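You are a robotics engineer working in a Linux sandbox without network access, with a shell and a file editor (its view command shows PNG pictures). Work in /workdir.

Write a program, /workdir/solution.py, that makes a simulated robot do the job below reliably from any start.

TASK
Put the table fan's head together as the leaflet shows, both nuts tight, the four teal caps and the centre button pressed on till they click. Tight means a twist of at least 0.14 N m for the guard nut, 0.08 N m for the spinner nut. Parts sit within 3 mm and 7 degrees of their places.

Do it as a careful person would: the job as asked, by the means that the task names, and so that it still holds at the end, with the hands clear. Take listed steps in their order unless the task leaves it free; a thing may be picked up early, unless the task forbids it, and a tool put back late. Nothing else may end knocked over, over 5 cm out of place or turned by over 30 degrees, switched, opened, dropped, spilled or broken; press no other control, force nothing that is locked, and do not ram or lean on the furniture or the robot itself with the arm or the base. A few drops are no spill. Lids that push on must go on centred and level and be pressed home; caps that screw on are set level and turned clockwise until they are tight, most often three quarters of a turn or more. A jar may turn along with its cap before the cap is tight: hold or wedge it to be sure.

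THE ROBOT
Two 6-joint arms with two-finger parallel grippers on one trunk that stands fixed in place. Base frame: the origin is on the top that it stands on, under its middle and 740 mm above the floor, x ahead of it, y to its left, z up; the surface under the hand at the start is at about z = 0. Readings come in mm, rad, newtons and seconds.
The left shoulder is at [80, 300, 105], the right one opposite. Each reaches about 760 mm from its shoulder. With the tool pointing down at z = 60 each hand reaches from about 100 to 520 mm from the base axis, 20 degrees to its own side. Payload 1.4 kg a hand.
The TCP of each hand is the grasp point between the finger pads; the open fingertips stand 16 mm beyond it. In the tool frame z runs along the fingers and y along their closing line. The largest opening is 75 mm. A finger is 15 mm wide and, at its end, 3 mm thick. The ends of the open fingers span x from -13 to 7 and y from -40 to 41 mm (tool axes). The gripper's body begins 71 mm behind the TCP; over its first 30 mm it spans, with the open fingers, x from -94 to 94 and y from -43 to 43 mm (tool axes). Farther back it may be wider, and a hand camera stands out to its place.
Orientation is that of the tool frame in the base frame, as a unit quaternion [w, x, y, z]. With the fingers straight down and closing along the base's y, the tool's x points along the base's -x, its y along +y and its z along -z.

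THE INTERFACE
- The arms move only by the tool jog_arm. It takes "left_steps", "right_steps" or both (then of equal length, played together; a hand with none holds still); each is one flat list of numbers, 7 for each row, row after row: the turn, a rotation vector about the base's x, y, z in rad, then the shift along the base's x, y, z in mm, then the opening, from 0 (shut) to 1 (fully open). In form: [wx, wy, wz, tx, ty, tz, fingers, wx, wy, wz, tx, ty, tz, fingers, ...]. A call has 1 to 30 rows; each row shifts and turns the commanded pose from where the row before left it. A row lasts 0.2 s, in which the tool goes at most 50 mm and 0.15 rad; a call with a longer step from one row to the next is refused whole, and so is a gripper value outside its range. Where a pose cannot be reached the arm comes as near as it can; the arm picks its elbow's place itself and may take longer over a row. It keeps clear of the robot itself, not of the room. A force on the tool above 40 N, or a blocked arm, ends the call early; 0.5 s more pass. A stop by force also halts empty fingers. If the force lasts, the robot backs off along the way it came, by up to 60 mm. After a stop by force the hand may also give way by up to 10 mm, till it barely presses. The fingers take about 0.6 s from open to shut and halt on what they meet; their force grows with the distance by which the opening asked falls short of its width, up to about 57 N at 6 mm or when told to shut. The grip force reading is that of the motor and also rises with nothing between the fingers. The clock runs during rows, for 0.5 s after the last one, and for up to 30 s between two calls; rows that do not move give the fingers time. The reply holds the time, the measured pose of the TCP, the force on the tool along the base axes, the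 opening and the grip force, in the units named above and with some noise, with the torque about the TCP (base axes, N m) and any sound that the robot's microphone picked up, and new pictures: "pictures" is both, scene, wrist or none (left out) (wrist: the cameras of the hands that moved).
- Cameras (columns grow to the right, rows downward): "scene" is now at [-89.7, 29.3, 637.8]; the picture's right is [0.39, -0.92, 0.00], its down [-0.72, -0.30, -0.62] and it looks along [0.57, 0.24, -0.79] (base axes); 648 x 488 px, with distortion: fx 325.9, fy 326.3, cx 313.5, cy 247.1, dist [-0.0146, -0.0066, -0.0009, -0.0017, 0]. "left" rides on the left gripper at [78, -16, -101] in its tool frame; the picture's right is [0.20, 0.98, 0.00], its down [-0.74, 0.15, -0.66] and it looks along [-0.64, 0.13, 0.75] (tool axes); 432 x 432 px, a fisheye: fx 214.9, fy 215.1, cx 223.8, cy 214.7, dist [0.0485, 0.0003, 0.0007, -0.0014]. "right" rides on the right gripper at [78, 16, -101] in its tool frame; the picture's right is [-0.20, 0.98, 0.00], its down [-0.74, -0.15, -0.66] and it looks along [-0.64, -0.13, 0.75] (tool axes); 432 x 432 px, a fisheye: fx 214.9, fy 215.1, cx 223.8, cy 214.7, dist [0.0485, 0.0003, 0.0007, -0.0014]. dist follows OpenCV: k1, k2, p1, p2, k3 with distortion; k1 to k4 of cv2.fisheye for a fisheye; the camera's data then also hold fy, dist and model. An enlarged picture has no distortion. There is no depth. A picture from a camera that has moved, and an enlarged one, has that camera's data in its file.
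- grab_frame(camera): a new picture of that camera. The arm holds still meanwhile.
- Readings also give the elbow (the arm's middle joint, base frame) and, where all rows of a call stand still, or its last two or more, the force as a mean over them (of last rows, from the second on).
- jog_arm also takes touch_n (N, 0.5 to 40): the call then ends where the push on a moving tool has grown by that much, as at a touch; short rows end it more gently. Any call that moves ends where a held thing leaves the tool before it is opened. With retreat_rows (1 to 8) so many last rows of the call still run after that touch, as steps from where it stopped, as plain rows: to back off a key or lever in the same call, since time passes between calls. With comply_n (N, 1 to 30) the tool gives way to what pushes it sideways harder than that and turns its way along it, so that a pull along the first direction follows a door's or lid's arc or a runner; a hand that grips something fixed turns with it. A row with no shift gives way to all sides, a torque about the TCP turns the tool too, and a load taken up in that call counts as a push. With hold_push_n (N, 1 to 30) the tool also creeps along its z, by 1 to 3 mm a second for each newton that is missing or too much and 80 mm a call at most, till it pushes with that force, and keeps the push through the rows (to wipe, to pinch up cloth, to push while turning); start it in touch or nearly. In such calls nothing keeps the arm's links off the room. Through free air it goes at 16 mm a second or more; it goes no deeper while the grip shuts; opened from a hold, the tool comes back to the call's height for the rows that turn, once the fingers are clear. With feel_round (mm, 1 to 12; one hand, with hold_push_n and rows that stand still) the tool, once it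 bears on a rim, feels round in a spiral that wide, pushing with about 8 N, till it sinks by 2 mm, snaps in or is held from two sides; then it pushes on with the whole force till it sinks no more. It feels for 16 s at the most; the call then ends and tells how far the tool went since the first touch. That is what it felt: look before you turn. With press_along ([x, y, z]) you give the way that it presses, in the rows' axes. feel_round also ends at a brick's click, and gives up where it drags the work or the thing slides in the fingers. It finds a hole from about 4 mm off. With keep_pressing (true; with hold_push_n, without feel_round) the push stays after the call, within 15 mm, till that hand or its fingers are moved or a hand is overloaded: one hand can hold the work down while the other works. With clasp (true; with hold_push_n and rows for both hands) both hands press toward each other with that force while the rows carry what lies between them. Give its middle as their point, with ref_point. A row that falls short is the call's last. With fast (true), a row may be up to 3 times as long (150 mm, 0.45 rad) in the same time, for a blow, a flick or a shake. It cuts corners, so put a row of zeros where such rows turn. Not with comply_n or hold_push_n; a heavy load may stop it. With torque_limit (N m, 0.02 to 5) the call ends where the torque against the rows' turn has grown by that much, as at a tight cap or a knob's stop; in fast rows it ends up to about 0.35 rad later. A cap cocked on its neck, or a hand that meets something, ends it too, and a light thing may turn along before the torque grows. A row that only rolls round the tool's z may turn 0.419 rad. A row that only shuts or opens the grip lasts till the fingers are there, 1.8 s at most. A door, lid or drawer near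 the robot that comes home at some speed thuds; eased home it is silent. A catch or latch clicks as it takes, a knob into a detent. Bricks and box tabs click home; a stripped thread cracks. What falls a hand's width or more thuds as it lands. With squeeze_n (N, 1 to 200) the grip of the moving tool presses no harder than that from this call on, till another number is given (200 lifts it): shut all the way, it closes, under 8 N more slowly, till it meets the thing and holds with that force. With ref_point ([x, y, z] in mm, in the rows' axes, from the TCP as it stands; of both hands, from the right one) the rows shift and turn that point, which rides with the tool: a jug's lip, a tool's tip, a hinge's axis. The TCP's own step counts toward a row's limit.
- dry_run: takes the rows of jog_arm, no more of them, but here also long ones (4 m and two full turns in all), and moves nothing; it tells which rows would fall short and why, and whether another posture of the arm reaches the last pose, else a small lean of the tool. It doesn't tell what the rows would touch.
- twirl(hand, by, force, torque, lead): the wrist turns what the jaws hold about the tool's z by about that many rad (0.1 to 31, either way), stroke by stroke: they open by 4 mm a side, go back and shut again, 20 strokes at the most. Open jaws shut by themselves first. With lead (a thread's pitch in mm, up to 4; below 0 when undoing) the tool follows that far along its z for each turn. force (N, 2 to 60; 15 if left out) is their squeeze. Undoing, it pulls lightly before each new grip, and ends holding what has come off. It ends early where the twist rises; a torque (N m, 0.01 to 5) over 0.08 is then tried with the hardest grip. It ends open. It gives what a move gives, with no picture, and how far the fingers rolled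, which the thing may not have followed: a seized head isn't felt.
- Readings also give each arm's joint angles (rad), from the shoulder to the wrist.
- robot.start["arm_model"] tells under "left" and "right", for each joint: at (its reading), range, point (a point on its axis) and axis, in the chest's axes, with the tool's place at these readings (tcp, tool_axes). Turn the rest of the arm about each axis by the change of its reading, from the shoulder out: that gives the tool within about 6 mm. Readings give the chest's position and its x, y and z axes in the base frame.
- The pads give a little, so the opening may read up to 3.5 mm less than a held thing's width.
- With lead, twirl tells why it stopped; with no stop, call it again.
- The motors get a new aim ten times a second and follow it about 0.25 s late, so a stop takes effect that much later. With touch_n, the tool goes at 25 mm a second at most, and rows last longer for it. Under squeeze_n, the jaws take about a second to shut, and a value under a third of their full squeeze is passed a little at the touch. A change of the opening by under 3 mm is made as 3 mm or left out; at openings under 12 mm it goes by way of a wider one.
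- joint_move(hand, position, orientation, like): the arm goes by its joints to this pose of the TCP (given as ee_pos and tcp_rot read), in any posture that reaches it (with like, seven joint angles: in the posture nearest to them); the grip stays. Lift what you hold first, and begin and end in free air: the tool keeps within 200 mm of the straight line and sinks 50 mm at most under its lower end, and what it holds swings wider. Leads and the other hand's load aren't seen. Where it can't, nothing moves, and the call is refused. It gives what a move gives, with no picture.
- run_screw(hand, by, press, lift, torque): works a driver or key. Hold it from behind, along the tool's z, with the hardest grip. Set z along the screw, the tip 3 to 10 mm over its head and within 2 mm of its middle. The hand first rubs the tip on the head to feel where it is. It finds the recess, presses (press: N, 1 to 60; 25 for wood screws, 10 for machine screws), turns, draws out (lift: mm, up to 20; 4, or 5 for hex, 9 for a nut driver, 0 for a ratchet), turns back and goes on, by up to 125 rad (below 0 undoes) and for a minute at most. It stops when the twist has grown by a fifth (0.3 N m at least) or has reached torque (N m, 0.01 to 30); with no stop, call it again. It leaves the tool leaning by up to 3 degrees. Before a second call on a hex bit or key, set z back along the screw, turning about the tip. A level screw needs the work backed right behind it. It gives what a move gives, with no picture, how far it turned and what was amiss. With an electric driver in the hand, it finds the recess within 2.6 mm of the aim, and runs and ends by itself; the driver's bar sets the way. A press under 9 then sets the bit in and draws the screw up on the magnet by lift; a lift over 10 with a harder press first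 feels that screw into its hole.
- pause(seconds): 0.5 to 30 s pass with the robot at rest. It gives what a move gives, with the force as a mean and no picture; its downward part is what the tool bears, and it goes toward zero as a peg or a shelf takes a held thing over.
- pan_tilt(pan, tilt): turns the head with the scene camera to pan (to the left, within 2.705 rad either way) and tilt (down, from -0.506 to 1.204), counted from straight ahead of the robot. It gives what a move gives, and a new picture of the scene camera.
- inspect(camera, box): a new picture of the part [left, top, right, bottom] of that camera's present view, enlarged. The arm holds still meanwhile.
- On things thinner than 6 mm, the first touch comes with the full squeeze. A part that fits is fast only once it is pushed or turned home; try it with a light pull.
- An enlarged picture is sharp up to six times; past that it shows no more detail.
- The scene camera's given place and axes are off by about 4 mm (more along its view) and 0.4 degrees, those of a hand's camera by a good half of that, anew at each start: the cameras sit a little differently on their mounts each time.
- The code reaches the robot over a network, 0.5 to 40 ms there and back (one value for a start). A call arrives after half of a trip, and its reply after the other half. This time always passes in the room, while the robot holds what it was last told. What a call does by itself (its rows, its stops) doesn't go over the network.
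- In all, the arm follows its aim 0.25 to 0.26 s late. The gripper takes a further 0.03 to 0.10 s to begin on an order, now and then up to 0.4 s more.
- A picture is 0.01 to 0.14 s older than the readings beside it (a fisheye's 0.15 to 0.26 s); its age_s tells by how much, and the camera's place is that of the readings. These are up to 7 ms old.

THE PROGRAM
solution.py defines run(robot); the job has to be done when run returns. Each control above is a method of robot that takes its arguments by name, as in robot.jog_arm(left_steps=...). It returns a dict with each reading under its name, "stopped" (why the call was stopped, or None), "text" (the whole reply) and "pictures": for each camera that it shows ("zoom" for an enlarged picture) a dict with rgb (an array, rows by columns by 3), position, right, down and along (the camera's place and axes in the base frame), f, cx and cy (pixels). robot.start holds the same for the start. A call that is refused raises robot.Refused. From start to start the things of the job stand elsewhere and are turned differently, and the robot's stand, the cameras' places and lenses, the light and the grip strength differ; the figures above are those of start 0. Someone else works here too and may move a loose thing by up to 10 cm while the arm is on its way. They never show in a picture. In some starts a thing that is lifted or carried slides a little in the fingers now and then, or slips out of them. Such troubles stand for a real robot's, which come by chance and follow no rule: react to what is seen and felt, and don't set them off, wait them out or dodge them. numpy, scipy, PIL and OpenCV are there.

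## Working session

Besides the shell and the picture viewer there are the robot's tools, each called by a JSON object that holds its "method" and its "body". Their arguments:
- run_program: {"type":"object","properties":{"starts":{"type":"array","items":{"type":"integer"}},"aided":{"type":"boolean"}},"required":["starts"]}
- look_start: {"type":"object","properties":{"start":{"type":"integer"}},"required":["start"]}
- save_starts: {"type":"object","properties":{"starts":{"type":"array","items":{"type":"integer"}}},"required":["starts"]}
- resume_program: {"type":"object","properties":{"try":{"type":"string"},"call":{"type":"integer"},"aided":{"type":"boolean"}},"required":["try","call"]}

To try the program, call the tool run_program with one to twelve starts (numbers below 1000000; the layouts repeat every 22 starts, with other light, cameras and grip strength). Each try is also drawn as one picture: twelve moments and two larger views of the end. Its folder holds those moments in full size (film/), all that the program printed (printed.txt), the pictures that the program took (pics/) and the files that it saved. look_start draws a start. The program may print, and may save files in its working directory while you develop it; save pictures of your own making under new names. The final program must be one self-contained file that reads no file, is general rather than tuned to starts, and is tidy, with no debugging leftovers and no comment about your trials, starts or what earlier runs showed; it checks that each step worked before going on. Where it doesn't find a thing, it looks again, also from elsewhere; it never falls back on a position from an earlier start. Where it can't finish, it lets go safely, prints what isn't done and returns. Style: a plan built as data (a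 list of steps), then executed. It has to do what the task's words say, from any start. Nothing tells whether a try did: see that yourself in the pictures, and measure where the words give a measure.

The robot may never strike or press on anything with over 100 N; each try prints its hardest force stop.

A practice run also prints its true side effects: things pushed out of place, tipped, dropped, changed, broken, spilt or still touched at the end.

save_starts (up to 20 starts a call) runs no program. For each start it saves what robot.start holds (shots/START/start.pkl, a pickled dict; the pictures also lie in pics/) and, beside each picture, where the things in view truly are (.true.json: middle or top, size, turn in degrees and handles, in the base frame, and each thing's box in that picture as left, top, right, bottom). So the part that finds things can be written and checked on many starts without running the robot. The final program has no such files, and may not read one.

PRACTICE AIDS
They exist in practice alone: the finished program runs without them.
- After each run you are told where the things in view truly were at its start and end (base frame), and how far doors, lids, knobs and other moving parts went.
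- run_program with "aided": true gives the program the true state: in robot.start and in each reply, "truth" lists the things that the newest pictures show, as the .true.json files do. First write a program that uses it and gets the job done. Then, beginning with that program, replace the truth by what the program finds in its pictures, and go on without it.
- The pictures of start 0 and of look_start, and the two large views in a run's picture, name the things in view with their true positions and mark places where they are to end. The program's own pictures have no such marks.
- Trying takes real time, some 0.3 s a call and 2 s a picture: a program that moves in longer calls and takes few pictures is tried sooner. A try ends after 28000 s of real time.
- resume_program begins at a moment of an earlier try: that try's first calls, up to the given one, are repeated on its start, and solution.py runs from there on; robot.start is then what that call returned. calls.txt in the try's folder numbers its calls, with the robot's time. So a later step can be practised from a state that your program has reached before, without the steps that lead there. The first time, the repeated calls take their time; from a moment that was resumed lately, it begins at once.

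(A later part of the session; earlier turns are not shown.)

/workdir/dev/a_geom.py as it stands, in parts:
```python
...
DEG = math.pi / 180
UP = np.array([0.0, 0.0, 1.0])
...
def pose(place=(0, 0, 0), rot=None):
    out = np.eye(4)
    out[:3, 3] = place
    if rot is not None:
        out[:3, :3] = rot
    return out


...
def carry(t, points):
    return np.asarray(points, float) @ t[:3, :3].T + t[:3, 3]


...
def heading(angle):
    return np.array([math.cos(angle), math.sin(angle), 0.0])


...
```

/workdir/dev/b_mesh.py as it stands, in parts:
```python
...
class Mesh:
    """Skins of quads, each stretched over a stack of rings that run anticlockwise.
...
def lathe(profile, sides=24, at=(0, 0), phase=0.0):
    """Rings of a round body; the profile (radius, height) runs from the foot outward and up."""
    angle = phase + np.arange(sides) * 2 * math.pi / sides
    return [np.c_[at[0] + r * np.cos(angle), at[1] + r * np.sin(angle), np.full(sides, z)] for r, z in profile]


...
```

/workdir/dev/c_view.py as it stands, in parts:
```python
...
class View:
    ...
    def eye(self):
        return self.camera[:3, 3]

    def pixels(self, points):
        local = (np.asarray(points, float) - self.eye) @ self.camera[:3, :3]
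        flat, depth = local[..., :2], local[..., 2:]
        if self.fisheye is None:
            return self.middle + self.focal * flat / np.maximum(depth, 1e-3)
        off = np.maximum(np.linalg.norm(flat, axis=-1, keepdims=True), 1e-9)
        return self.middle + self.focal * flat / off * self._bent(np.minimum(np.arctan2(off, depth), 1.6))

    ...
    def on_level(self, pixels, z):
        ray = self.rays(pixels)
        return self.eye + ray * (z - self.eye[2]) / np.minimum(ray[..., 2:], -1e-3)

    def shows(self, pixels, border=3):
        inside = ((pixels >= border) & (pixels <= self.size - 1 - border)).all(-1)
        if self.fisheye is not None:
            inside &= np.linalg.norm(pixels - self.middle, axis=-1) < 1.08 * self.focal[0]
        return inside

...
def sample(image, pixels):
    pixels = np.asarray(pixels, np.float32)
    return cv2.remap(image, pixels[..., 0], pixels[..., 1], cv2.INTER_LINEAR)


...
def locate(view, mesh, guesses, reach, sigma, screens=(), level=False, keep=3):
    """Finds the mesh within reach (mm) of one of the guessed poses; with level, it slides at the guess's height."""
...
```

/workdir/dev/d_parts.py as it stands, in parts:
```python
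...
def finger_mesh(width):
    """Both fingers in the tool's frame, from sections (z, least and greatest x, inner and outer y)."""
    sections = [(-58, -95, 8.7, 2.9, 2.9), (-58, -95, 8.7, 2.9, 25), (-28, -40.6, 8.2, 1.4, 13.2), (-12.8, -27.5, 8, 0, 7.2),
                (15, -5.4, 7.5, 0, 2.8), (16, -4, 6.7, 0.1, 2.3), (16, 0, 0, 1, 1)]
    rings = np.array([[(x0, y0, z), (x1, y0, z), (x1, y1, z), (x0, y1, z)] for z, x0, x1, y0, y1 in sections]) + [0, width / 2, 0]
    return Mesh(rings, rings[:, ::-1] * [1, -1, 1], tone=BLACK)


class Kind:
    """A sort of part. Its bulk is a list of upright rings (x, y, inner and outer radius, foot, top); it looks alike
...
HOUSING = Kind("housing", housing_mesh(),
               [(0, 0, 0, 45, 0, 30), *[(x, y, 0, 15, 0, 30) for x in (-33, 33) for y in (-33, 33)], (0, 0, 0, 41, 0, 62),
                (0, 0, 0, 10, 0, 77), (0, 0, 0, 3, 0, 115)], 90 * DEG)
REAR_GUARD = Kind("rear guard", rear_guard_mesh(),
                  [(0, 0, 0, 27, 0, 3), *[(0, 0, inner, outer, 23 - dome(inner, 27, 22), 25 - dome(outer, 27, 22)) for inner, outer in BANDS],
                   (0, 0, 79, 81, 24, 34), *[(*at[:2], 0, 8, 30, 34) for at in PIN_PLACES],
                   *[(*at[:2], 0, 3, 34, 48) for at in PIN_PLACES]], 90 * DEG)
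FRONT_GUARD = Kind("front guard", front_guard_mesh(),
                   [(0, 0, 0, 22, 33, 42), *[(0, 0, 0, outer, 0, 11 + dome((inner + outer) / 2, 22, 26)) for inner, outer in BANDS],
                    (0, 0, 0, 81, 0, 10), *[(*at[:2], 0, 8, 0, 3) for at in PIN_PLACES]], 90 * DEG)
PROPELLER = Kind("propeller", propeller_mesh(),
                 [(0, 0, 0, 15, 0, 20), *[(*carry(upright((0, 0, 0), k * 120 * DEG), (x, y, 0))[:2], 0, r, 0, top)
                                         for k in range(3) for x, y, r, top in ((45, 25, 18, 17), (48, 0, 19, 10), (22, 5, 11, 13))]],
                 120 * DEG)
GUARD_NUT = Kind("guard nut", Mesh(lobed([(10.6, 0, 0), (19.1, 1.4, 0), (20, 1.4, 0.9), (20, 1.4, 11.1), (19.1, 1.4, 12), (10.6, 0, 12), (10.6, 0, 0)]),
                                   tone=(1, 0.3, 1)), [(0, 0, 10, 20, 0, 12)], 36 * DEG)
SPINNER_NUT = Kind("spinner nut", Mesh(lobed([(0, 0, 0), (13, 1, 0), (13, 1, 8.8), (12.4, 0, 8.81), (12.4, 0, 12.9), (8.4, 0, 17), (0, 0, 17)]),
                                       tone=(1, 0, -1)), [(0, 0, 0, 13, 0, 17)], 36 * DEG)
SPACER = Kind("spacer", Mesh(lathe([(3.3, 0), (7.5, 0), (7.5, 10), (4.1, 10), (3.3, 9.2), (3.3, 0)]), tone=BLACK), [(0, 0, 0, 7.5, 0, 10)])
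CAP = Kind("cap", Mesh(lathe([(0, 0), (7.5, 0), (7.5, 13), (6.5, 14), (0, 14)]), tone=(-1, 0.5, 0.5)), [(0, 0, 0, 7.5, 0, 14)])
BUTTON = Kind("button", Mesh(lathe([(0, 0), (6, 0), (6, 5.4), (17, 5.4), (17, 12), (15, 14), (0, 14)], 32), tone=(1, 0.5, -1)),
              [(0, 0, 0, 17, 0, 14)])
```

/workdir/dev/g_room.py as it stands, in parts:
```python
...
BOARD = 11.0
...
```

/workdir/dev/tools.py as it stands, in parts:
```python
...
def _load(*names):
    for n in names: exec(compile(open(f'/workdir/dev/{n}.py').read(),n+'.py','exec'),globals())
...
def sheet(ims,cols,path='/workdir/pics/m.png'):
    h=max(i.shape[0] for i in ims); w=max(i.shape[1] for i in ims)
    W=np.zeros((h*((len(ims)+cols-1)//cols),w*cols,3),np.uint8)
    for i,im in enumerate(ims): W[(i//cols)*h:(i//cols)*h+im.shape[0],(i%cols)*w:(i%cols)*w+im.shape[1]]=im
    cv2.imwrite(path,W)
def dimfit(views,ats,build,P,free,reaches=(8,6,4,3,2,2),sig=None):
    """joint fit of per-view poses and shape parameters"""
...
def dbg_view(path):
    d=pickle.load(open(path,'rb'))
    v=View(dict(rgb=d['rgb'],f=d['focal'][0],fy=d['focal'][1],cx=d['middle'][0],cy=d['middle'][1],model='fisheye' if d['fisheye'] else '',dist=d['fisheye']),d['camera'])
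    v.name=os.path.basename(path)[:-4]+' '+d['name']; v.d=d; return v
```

View /workdir/pics/m.png

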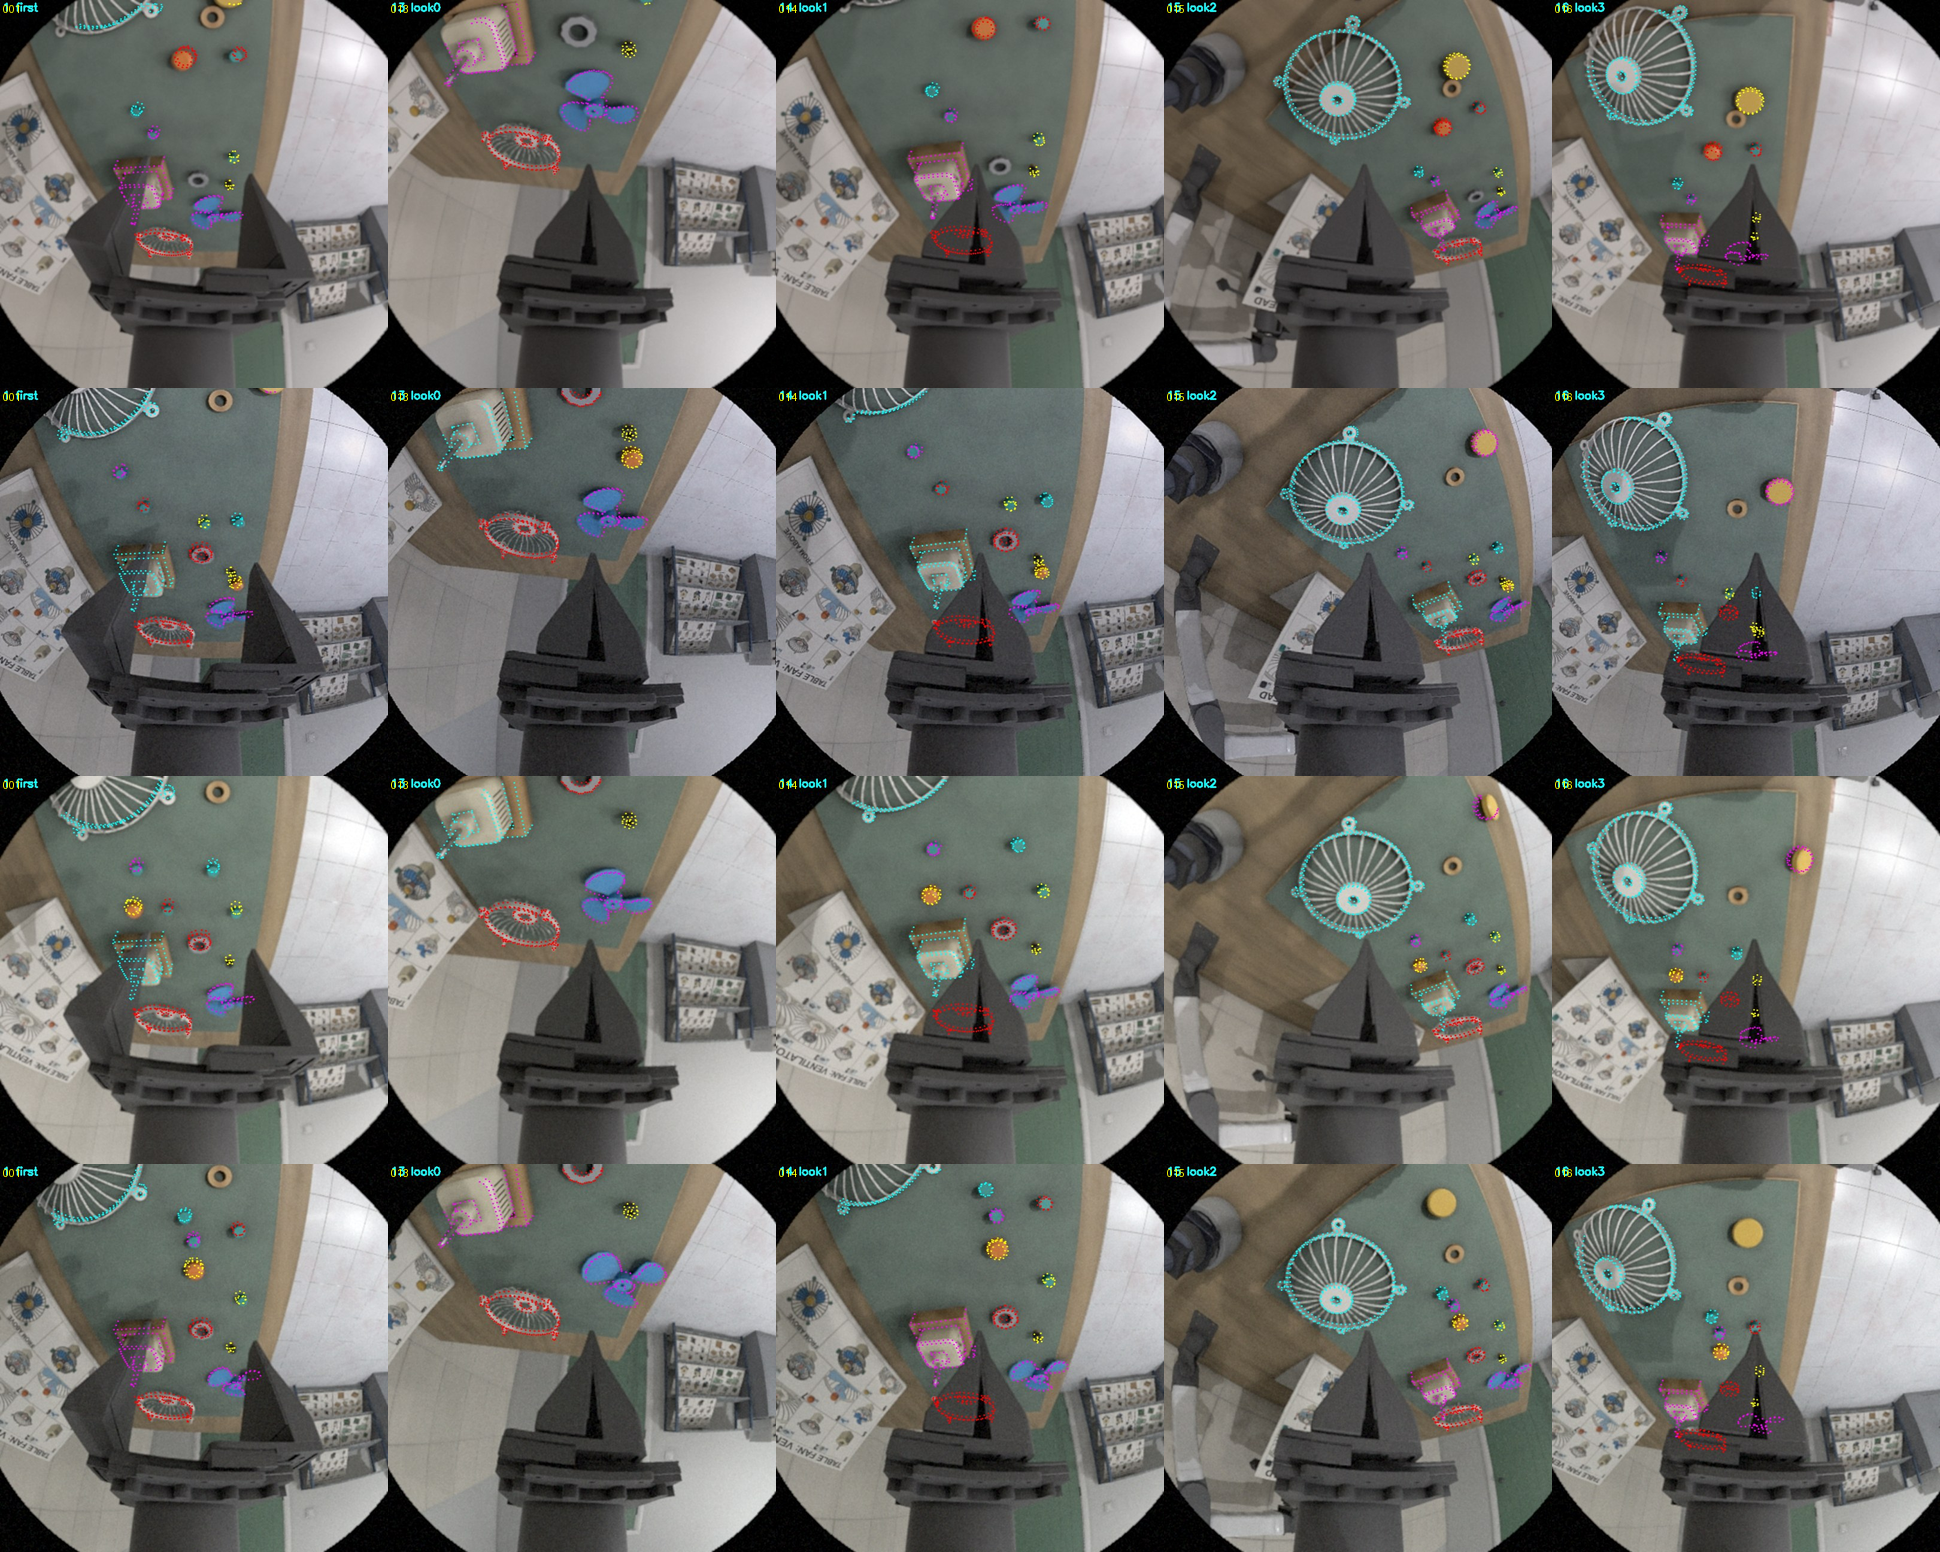

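```bash
cd /workdir/dev; cat > t3.py <<'E'
exec(open('tools.py').read()); _load('g_room')
KINDS = {'fan housing': HOUSING, 'rear guard': REAR_GUARD, 'front guard': FRONT_GUARD, 'fan propeller': PROPELLER, 'guard nut': GUARD_NUT,
         'spinner nut': SPINNER_NUT, 'shaft spacer': SPACER, 'guard cap': CAP, 'centre button': BUTTON}
M={'fan housing':(22,62),'rear guard':(22,3),'front guard':(15,42),'fan propeller':(9,20),'guard nut':(15,12),'spinner nut':(5,17),'shaft spacer':(5.5,10),'guard cap':(3,14),'centre button':(8,14),'stand':(10,7),'holder':(38,30)}
out={}
for s in (1,9,13,15):
  T={}
  for f in glob.glob(f'../runs/031_start{s}/dbg/*.truth'):
    for t in pickle.load(open(f,'rb'))[0]: T[t['name'],round(t['centre'][0]/5),round(t['centre'][1]/5)]=t
  T['stand']=dict(name='stand',centre=[275,235],foot_top_z=[11]);T['holder']=dict(name='holder',centre=[510,100],foot_top_z=[11])
  if s==13: print([t for t in T.values() if 'button' in t['name']])
  for n in (13,14,15,16):
    v=dbg_view(f'../runs/031_start{s}/dbg/{n:03d}.pkl'); im=cv2.GaussianBlur(v.rgb.astype(np.float32),(0,0),0.7)
    up=im[:190].reshape(-1,3); g=np.median(up[(up[:,1]>1.08*up[:,0])&(up[:,1]>0.95*up[:,2])&(up[:,1]>25)],0)
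    print(s,n,g,end=' | ')
    for t in T.values():
        if t['name'] in M:
            r,z=M[t['name']]; p=np.array([np.r_[t['centre'][:2],t['foot_top_z'][0]+z]+r*heading(a) for a in np.arange(12)*30*DEG]); u=v.pixels(p)
            if v.shows(u).all() and (u[:,1].max()<185 or abs(u[:,0]-225).min()>80 and u[:,1].max()<280):
                L=np.log((np.median(sample(im,u[None])[0],0)+4)/(g+4)); out.setdefault(t['name'],[]).append((L[0]-L[1],L[2]-L[1],L.mean()))
  print()
for k,v in out.items(): v=np.array(v); print(k,len(v),np.median(v,0),v.min(0),v.max(0))
E
python t3.py; cd ..; python - <<'E'
import pickle,cv2,numpy as np
ims=[]
for s,n,box in ((13,16,(190,60,320,190)),(13,15,(290,0,420,130)),(1,16,(150,70,280,200)),(9,13,(200,10,330,140))):
    r=pickle.load(open(f'runs/031_start{s}/dbg/{n:03d}.pkl','rb'))['rgb'][box[1]:box[3],box[0]:box[2],::-1]
    ims.append(cv2.resize(r,None,fx=3.5,fy=3.5,interpolation=cv2.INTER_CUBIC))
cv2.imwrite('pics/m.png',np.hstack(ims))
E
```

```text
1 13 [62.23 70.71 64.6 ] | 1 14 [66.34 75.19 68.72] | 1 15 [64.39 72.73 66.36] | 1 16 [67.39 76.08 69.42] | 
9 13 [57.46 67.42 65.72] | 9 14 [65.37 76.83 75.01] | 9 15 [69.67 81.52 79.53] | 9 16 [68.22 79.69 77.74] | 
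[{'name': 'centre button', 'centre': [206.0, 321.0, 13.0], 'size': [34.0, 34.0, 14.0], 'yaw': 158.0, 'tilt': 46, 'foot_top_z': [-9.0, 35.0]}]
13 13 [68.31 79.74 70.86] | 13 14 [76.   89.1  79.15] | 13 15 [80.8  94.08 83.51] | 13 16 [80.67 93.88 83.18] | 
15 13 [66.89 78.52 70.63] | 15 14 [69.42 81.37 73.2 ] | 15 15 [78.2  91.37 82.26] | 15 16 [78.94 92.36 82.99] | 
rear guard 8 [0.15 0.05 0.51] [0.14 0.02 0.25] [0.16 0.06 0.67]
fan propeller 8 [-0.4   0.45  0.13] [-0.51  0.29 -0.03] [-0.2   0.48  0.27]
guard nut 8 [0.11 0.09 0.26] [0.08 0.07 0.06] [0.13 0.11 0.46]
fan housing 1 [ 0.2  -0.06  0.65] [ 0.2  -0.06  0.65] [ 0.2  -0.06  0.65]
shaft spacer 8 [ 0.12  0.05 -0.45] [ 0.01 -0.37 -0.97] [ 0.43  0.13 -0.13]
spinner nut 9 [ 0.77 -0.65  0.13] [ 0.43 -0.7   0.  ] [ 0.79 -0.2   0.23]
guard cap 33 [-0.7   0.06  0.05] [-0.88  0.03 -0.26] [-0.41  0.08  0.27]
front guard 8 [0.16 0.06 0.76] [0.15 0.05 0.51] [0.16 0.07 0.81]
centre button 7 [ 0.36 -0.73  0.39] [ 0.35 -0.77  0.35] [ 0.37 -0.65  0.47]
stand 8 [ 0.   -0.02  0.05] [-0.01 -0.03  0.03] [ 0.01 -0.    0.07]
```

View /workdir/pics/m.png

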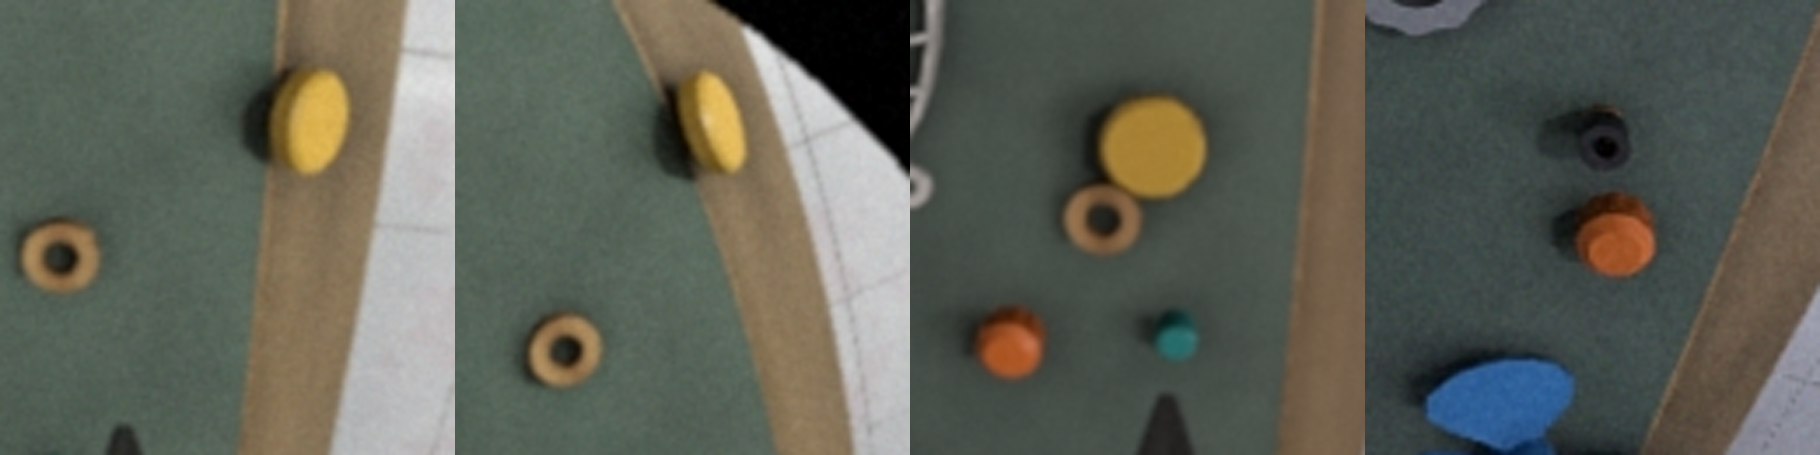

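```bash
cd /workdir/dev; cat > t4.py <<'E'
exec(open('tools.py').read()); _load('g_room')
vs=[dbg_view(f'../runs/031_start{s}/dbg/{n:03d}.pkl') for s in (9,13,15) for n in (15,16)]
p=vs[1].on_level([205,133],17); print(p)
build=lambda P: Mesh(lathe([(P['i'],0),(P['o'],0),(P['o'],P['h']),(P['i'],P['h']),(P['i'],0)]))
P=dict(i=6.5,o=13,h=8)
ats=[locate(v,build(P),[pose(np.r_[p[:2],11])],8,(6,6,.5,.001,.001,.001),level=True).at for v in vs]
P,ats=dimfit(vs,ats,build,P,['i','o','h'],(3,2,2,2),sig=[.01,.01,.5,1e6,1e6,1e6]); print([a[:3,3] for a in ats])
for v,a in zip(vs,ats):
    im=cv2.GaussianBlur(v.rgb.astype(np.float32),(0,0),0.7); up=im[:190].reshape(-1,3); g=np.median(up[(up[:,1]>1.08*up[:,0])&(up[:,1]>0.95*up[:,2])&(up[:,1]>25)],0)
    for pts in (carry(a,[10*heading(t)+P['h']*UP for t in range(7)]), np.array([(x,330,0) for x in range(200,300,10)]),np.array([(x,0,0) for x in range(20,80,10)])):
        L=np.log((np.median(sample(im,v.pixels(pts)[None])[0],0)+4)/(g+4)); print(np.array((L[0]-L[1],L[2]-L[1],L.mean())),end=' ')
    print()
for s in (1,9,13,15):
  for n in (1,13,14):
    v=dbg_view(f'../runs/031_start{s}/dbg/{n:03d}.pkl')
    im=cv2.GaussianBlur(v.rgb.astype(np.float32),(0,0),0.7); up=im[:190].reshape(-1,3); g=np.median(up[(up[:,1]>1.08*up[:,0])&(up[:,1]>0.95*up[:,2])&(up[:,1]>25)],0)
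    for pts in (np.array([(510+x,100+y,73) for x in (-22,22) for y in (0,15,22)]), np.array([(472,100+y,41) for y in range(0,30,5)]),np.array([(478,100+y,58) for y in range(0,20,5)])):
        L=np.log((np.median(sample(im,v.pixels(pts)[None])[0],0)+4)/(g+4)); print(np.array((L[0]-L[1],L[2]-L[1],L.mean())),end=' ')
    print()
E
python t4.py
```

```text
[251.62 238.36  17.  ]
q 0.86 {'i': '6.42±0.17', 'o': '12.88±0.13', 'h': '8.02±0.63'}
[array([252.88, 238.21,  10.81]), array([252.88, 239.47,  10.99]), array([252.82, 238.43,  10.86]), array([253.33, 239.34,  10.81]), array([252.74, 238.69,  11.24]), array([253.26, 239.42,  11.3 ])]
[ 0.37 -0.27  0.36] [ 0.29 -0.14  0.28] [ 0.25 -0.03 -0.27] 
[ 0.38 -0.3   0.35] [ 0.3  -0.14  0.25] [ 0.13 -0.11 -2.65] 
[ 0.36 -0.26  0.35] [ 0.3  -0.16  0.27] [ 0.23 -0.02 -0.16] 
[ 0.37 -0.27  0.3 ] [ 0.29 -0.17  0.22] [ 0.23  0.08 -2.99] 
[ 0.36 -0.27  0.33] [ 0.3  -0.13  0.29] [ 0.21 -0.05 -0.29] 
[ 0.38 -0.29  0.33] [ 0.3  -0.14  0.26] [ 0.16  0.14 -3.01] 
[ 0.19 -0.06  0.52] [ 0.15 -0.02 -0.33] [ 0.15  0.09 -0.29] 
[ 0.19 -0.07  0.71] [ 0.39 -0.3   0.09] [ 0.24 -0.12  0.37] 
[ 0.19 -0.05  0.64] [ 0.39 -0.28 -0.08] [ 0.22 -0.11  0.17] 
[ 0.19 -0.05  0.26] [ 0.13 -0.01 -0.55] [ 0.14  0.07 -0.47] 
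[ 0.19 -0.06  0.67] [ 0.15  0.02 -2.82] [ 0.24 -0.12  0.41] 
[ 0.19 -0.05  0.59] [ 0.39 -0.28 -0.1 ] [ 0.22 -0.11  0.18] 
[ 0.19 -0.04  0.36] [ 0.16 -0.06 -0.48] [ 0.17  0.09 -0.39] 
[ 0.2  -0.05  0.67] [ 0.15  0.11 -2.96] [ 0.25 -0.12  0.35] 
[ 0.2  -0.04  0.59] [ 0.38 -0.29 -0.08] [ 0.23 -0.13  0.16] 
[ 0.19 -0.04  0.36] [ 0.22 -0.06 -0.52] [ 0.17  0.08 -0.45] 
[ 0.19 -0.07  0.65] [ 0.15  0.1  -2.94] [ 0.23 -0.12  0.36] 
[ 0.19 -0.05  0.61] [ 0.39 -0.28 -0.01] [ 0.23 -0.12  0.2 ] 
```

```bash
cd /workdir/dev; cat >> d_parts.py <<'E'
STAND = Kind("ring stand", Mesh(lathe([(6.5, 0), (13, 0), (13, 8), (6.5, 8), (6.5, 0)]), tone=(1, 0.3, -0.5)), [(0, 0, 0, 13, 0, 8)])
PEG = Kind("peg", Mesh(lathe([(0, 0), (6, 0), (6, 8), (0, 8)])), [(0, 0, 0, 6, 0, 8), (0, 0, 0, 3, 0, 16)])
E
cat > g_spot.py <<'E'


# ---------------------------------------------------------------- spotting things from afar

CELL = 2.0
GRID = np.stack(np.meshgrid(np.arange(0, 1000, CELL), np.arange(-200, 560, CELL), indexing="ij"), -1)


class Look:
    """How a kind shows: its tint against the board (log ratios of red and of blue to green, and of the brightness),
    the bands that bear it (inner and outer radius, height), and the quality of a fit that can be trusted."""

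    def __init__(self, tint, bands, trusted=0.5):
        self.tint, self.bands, self.trusted = np.array(tint), bands, trusted

    def likeness(self, tints):
        """How far each tint is this one's, from 0 to 1."""
        strength = math.hypot(*self.tint[:2])
        spread = np.array([0.04 + 0.2 * strength] * 2 + [0.25 + 0.4 * strength])
        own, tints = self.tint / spread, tints / spread
        share = np.clip(tints @ own / (own @ own), 0, 1.3)
        return (np.minimum(share, 1) ** 2 * np.exp(-((tints - share[..., None] * own) ** 2).sum(-1) / 2)).astype(np.float32)


LOOKS = {
    HOUSING: Look((0.19, -0.05, 0.55), [(12, 28, 62)]),
    REAR_GUARD: Look((0.12, 0.04, 0.5), [(78, 82, 29), (17, 26, 3)]),
    FRONT_GUARD: Look((0.12, 0.04, 0.5), [(78, 82, 5), (9, 21, 42)]),
    PROPELLER: Look((-0.42, 0.42, 0.13), [(5, 14, 20), (28, 56, 9)]),
    GUARD_NUT: Look((0.11, 0.09, 0.26), [(12, 18, 12)], 0.38),
    SPINNER_NUT: Look((0.72, -0.62, 0.13), [(0, 10, 13)]),
    BUTTON: Look((0.36, -0.73, 0.39), [(0, 14, 13)]),
    STAND: Look((0.37, -0.28, 0.34), [(8, 12, 8)]),
    CAP: Look((-0.62, 0.06, 0.05), [(0, 5.5, 12)]),
    SPACER: Look((0.12, 0.08, -0.6), [(0, 6, 14)], 0.4),
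}


def band_mean(image, inner, outer):
    span = np.arange(-math.ceil(outer / CELL), math.ceil(outer / CELL) + 1) * CELL
    radius = np.hypot(*np.meshgrid(span, span))
    kernel = ((radius >= inner) & (radius <= outer)).astype(np.float32)
    return cv2.filter2D(image, -1, kernel / kernel.sum(), borderType=cv2.BORDER_CONSTANT)


class Chart:
    """A wide view, laid out on level grids. fingers holds the points of each finger."""

    RANGE = 440.0

    def __init__(self, view, fingers):
        self.view, self.levels = view, {}
        rows, columns = np.indices(view.rgb.shape[:2])
        self.free = view.shows(np.stack([columns, rows], -1)).astype(np.uint8)
        for pixels in view.pixels(fingers):
            cv2.fillConvexPoly(self.free, cv2.convexHull(pixels.astype(np.int32)), 0)
            self.free[int(np.percentile(pixels[:, 1], 80)):] = 0
        self.free = cv2.erode(self.free, np.ones((7, 7), np.uint8)).astype(np.float32)
        self.near = np.linalg.norm(GRID - view.eye[:2], axis=-1) < self.RANGE
        rgb = view.rgb.astype(np.float32) + 4
        colours = self.laid(cv2.GaussianBlur(rgb, (0, 0), 3), BOARD)[self.seen(BOARD) > 0.5]
        greenness = colours[:, 1] ** 2 / (colours[:, 0] * colours[:, 2])
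        board = np.median(colours[greenness >= np.percentile(greenness, 80)], 0)
        red, green, blue = np.moveaxis(np.log(cv2.GaussianBlur(rgb, (0, 0), 0.7) / board), -1, 0)
        self.tints = np.stack([red - green, blue - green, (red + green + blue) / 3], -1)

    def laid(self, image, z):
        if z not in self.levels:
            self.levels[z] = self.view.pixels(np.dstack([GRID, np.full(GRID.shape[:2], z)]))
        return sample(image, self.levels[z])

    def seen(self, z):
        return self.laid(self.free, z) * self.near

    def bare(self):
        """The cells in which the bare board shows."""
        tints = self.laid(cv2.GaussianBlur(self.tints, (0, 0), 1.5), BOARD)
        return (np.abs(tints[..., :2]).max(-1) < 0.07) & (self.seen(BOARD) > 0.5)

    def spots(self, kind, foot=None, most=6):
        """The likeliest places of things of this kind, each with its score."""
        look, foot = LOOKS[kind], BOARD if foot is None else foot
        like = look.likeness(self.tints) * self.free
        score = 1.0
        for inner, outer, height in look.bands:
            seen = band_mean(self.seen(foot + height), inner, outer)
            score = score * band_mean(self.laid(like, foot + height) * self.near, inner, outer).clip(0) / np.maximum(seen, 0.75)
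        around = np.minimum(self.laid(like, foot), self.laid(like, foot + look.bands[0][2]))
        edge = max(outer for _, outer, _ in look.bands) * 1.15 + 4
        score = score ** (1 / len(look.bands)) - band_mean(around, edge, edge + 8)
        found = []
        while len(found) < most and score.max() > 0.2:
            cell = np.unravel_index(np.argmax(score), score.shape)
            found.append((float(score[cell]), np.r_[GRID[cell], foot]))
            score[np.linalg.norm(GRID - GRID[cell], axis=-1) < max(0.6 * kind.radius, 12)] = 0
        return found
E
cat > t5.py <<'E'
exec(open('tools.py').read()); _load('g_room','g_spot')
import time
KINDS = {'fan housing': HOUSING, 'rear guard': REAR_GUARD, 'front guard': FRONT_GUARD, 'fan propeller': PROPELLER, 'guard nut': GUARD_NUT,
         'spinner nut': SPINNER_NUT, 'shaft spacer': SPACER, 'guard cap': CAP, 'centre button': BUTTON}
res={k:([],[]) for k in LOOKS}; t0=time.time(); ims=[]
for s in (1,9,13,15):
  T={}
  for f in glob.glob(f'../runs/031_start{s}/dbg/*.truth'):
    for t in pickle.load(open(f,'rb'))[0]:
        if t['name'] in KINDS: T[t['name'],round(t['centre'][0]/5),round(t['centre'][1]/5)]=(KINDS[t['name']],np.array(t['centre'][:2]))
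  T['stand']=(STAND,np.array([253,239])); bare=0
  for n in (1,13,14,15,16):
    v=dbg_view(f'../runs/031_start{s}/dbg/{n:03d}.pkl'); _,at,w=pickle.load(open(f'../runs/031_start{s}/dbg/{n:03d}.truth','rb'))
    c=Chart(v,carry(at,finger_mesh(w).points).reshape(2,-1,3))
    if n>1: bare=bare|c.bare()
    for k in LOOKS:
        for sc,p in c.spots(k):
            d=min(np.linalg.norm(p[:2]-q) for kk,q in T.values() if kk is k)
            if d<(16 if k.radius<30 else 25): res[k][0].append(f'{sc:.2f}/{d:.0f}')
            else: res[k][1].append(f'{sc:.2f}@{p[0]:.0f},{p[1]:.0f}')
  ims.append(cv2.cvtColor((bare.T[::-1]*255).astype(np.uint8),cv2.COLOR_GRAY2BGR))
  ims.append(np.clip(v.rgb[...,::-1]*(0.5+c.free[...,None]),0,255).astype(np.uint8))
for k,(a,b) in res.items(): print(k.name,'\n  true',*a,'\n  false',len(b),*sorted(b)[::-1][:8])
print(time.time()-t0); sheet(ims,4)
E
python t5.py
```

```text
housing 
  true 0.49/13 0.85/4 0.85/6 0.70/11 0.92/4 0.61/18 0.79/8 0.86/6 0.80/8 0.84/4 0.51/16 0.82/6 0.87/6 0.84/10 0.89/10 0.58/19 0.80/10 0.86/6 0.83/6 0.84/4 
  false 100 0.89@490,126 0.87@488,128 0.85@478,124 0.81@486,112 0.77@474,128 0.72@470,114 0.69@468,116 0.66@484,126
rear guard 
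  true 0.78/1 0.52/3 0.75/1 0.68/1 
  false 115 0.61@416,-140 0.57@496,-124 0.57@484,-130 0.56@506,-118 0.53@386,-84 0.52@494,-126 0.52@410,-124 0.50@160,120
front guard 
  true 0.63/1 0.65/2 0.64/2 0.75/1 0.68/1 0.60/1 0.66/1 0.74/1 
  false 99 0.50@402,-136 0.47@418,-148 0.46@466,-126 0.45@478,-156 0.45@462,-144 0.43@444,-144 0.42@438,-150 0.41@498,-152
propeller 
  true 0.73/4 0.72/5 0.64/8 0.32/9 0.71/7 0.65/10 0.46/9 0.72/9 0.72/13 0.61/7 0.70/9 0.71/12 
  false 49 0.65@642,186 0.56@700,212 0.55@644,184 0.53@694,220 0.52@696,230 0.50@652,226 0.49@626,258 0.47@622,214
guard nut 
  true 0.90/3 0.32/10 0.27/14 0.92/2 0.95/3 0.89/6 0.36/6 0.88/7 0.31/8 0.35/2 0.90/2 0.87/6 0.94/8 0.49/1 0.94/2 0.91/6 0.88/5 0.50/1 0.89/2 0.90/4 
  false 100 0.57@518,358 0.55@794,364 0.55@506,358 0.54@798,368 0.51@516,360 0.51@494,360 0.50@482,360 0.49@588,-78
spinner nut 
  true 0.96/5 0.29/10 0.26/16 0.23/9 0.96/2 0.27/11 0.27/10 0.22/13 0.91/4 0.38/9 0.36/15 0.31/10 0.22/14 0.86/4 0.38/15 0.35/9 0.29/11 0.23/14 0.79/9 0.48/10 0.28/5 0.91/2 0.38/10 0.35/14 0.29/11 0.80/4 0.41/14 0.34/10 0.27/9 0.21/16 0.84/6 0.47/9 0.30/7 0.27/15 0.90/2 0.36/14 0.32/10 0.27/11 0.26/13 0.25/15 0.70/5 0.40/15 0.36/9 0.20/9 0.73/2 0.50/15 0.32/10 0.25/11 0.24/14 0.24/13 0.94/4 0.44/8 0.37/12 0.97/2 0.33/10 0.32/12 0.29/14 0.79/3 0.43/14 0.29/10 0.24/10 0.23/16 0.83/3 0.50/14 0.33/10 0.28/11 0.27/16 0.21/14 
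  false 32 0.46@590,282 0.35@550,270 0.32@430,104 0.28@308,184 0.27@642,-142 0.26@498,136 0.26@396,98 0.26@348,-116
button 
  true 0.96/2 0.49/10 0.49/11 0.45/13 0.39/14 0.96/2 0.46/13 0.45/11 0.45/10 0.40/14 0.77/4 0.48/8 0.41/10 0.37/13 0.28/15 0.90/2 0.46/12 0.44/10 0.38/14 0.37/12 0.20/16 0.36/7 0.24/12 0.64/5 0.36/8 0.32/9 0.23/14 0.84/3 0.46/10 0.42/10 0.34/13 0.31/14 0.29/15 0.96/0 0.47/12 0.45/12 0.37/12 0.34/12 0.21/16 
  false 5 0.29@214,286 0.29@190,320 0.22@214,268 0.22@214,268 0.20@348,-116
ring stand 
  true 0.88/7 0.85/1 0.87/1 0.83/5 0.89/1 0.88/1 0.86/9 0.87/1 0.88/1 0.88/5 0.87/1 0.89/1 
  false 108 0.71@510,134 0.67@498,134 0.65@512,134 0.64@506,134 0.64@504,134 0.64@500,132 0.61@504,134 0.60@538,132
cap 
  true 0.97/5 0.95/4 0.95/6 0.91/3 0.28/8 0.23/8 0.99/2 0.99/2 0.92/4 0.75/3 0.96/1 0.93/4 0.89/4 0.84/5 0.36/14 0.34/15 0.95/3 0.93/3 0.88/4 0.40/15 0.21/12 0.99/4 0.96/5 0.94/5 0.93/4 0.26/13 0.23/13 0.99/1 0.97/2 0.95/2 0.94/1 0.95/4 0.94/2 0.93/5 0.92/2 0.39/13 0.34/14 0.92/2 0.88/2 0.52/12 0.99/6 0.99/8 0.98/6 0.98/8 0.22/7 0.99/2 0.98/2 0.98/2 0.97/2 0.96/2 0.90/5 0.88/4 0.83/3 0.27/14 0.27/13 0.93/2 0.90/2 0.82/4 0.42/14 0.41/14 0.25/14 0.98/2 0.98/4 0.98/4 0.95/2 0.98/1 0.97/2 0.95/2 0.75/1 0.98/2 0.98/2 0.96/2 0.90/4 0.32/15 0.96/2 0.91/2 0.79/6 0.26/14 0.25/14 
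  false 1 0.40@400,146
spacer 
  true 0.72/5 0.59/1 0.71/2 0.51/11 0.38/2 0.50/2 0.71/15 0.57/1 0.75/1 0.68/8 0.49/2 0.71/2 
  false 93 0.85@70,-178 0.83@56,-178 0.82@64,-194 0.82@56,-192 0.82@44,-192 0.81@76,-194 0.81@42,-198 0.80@82,-190
18.004528522491455
```

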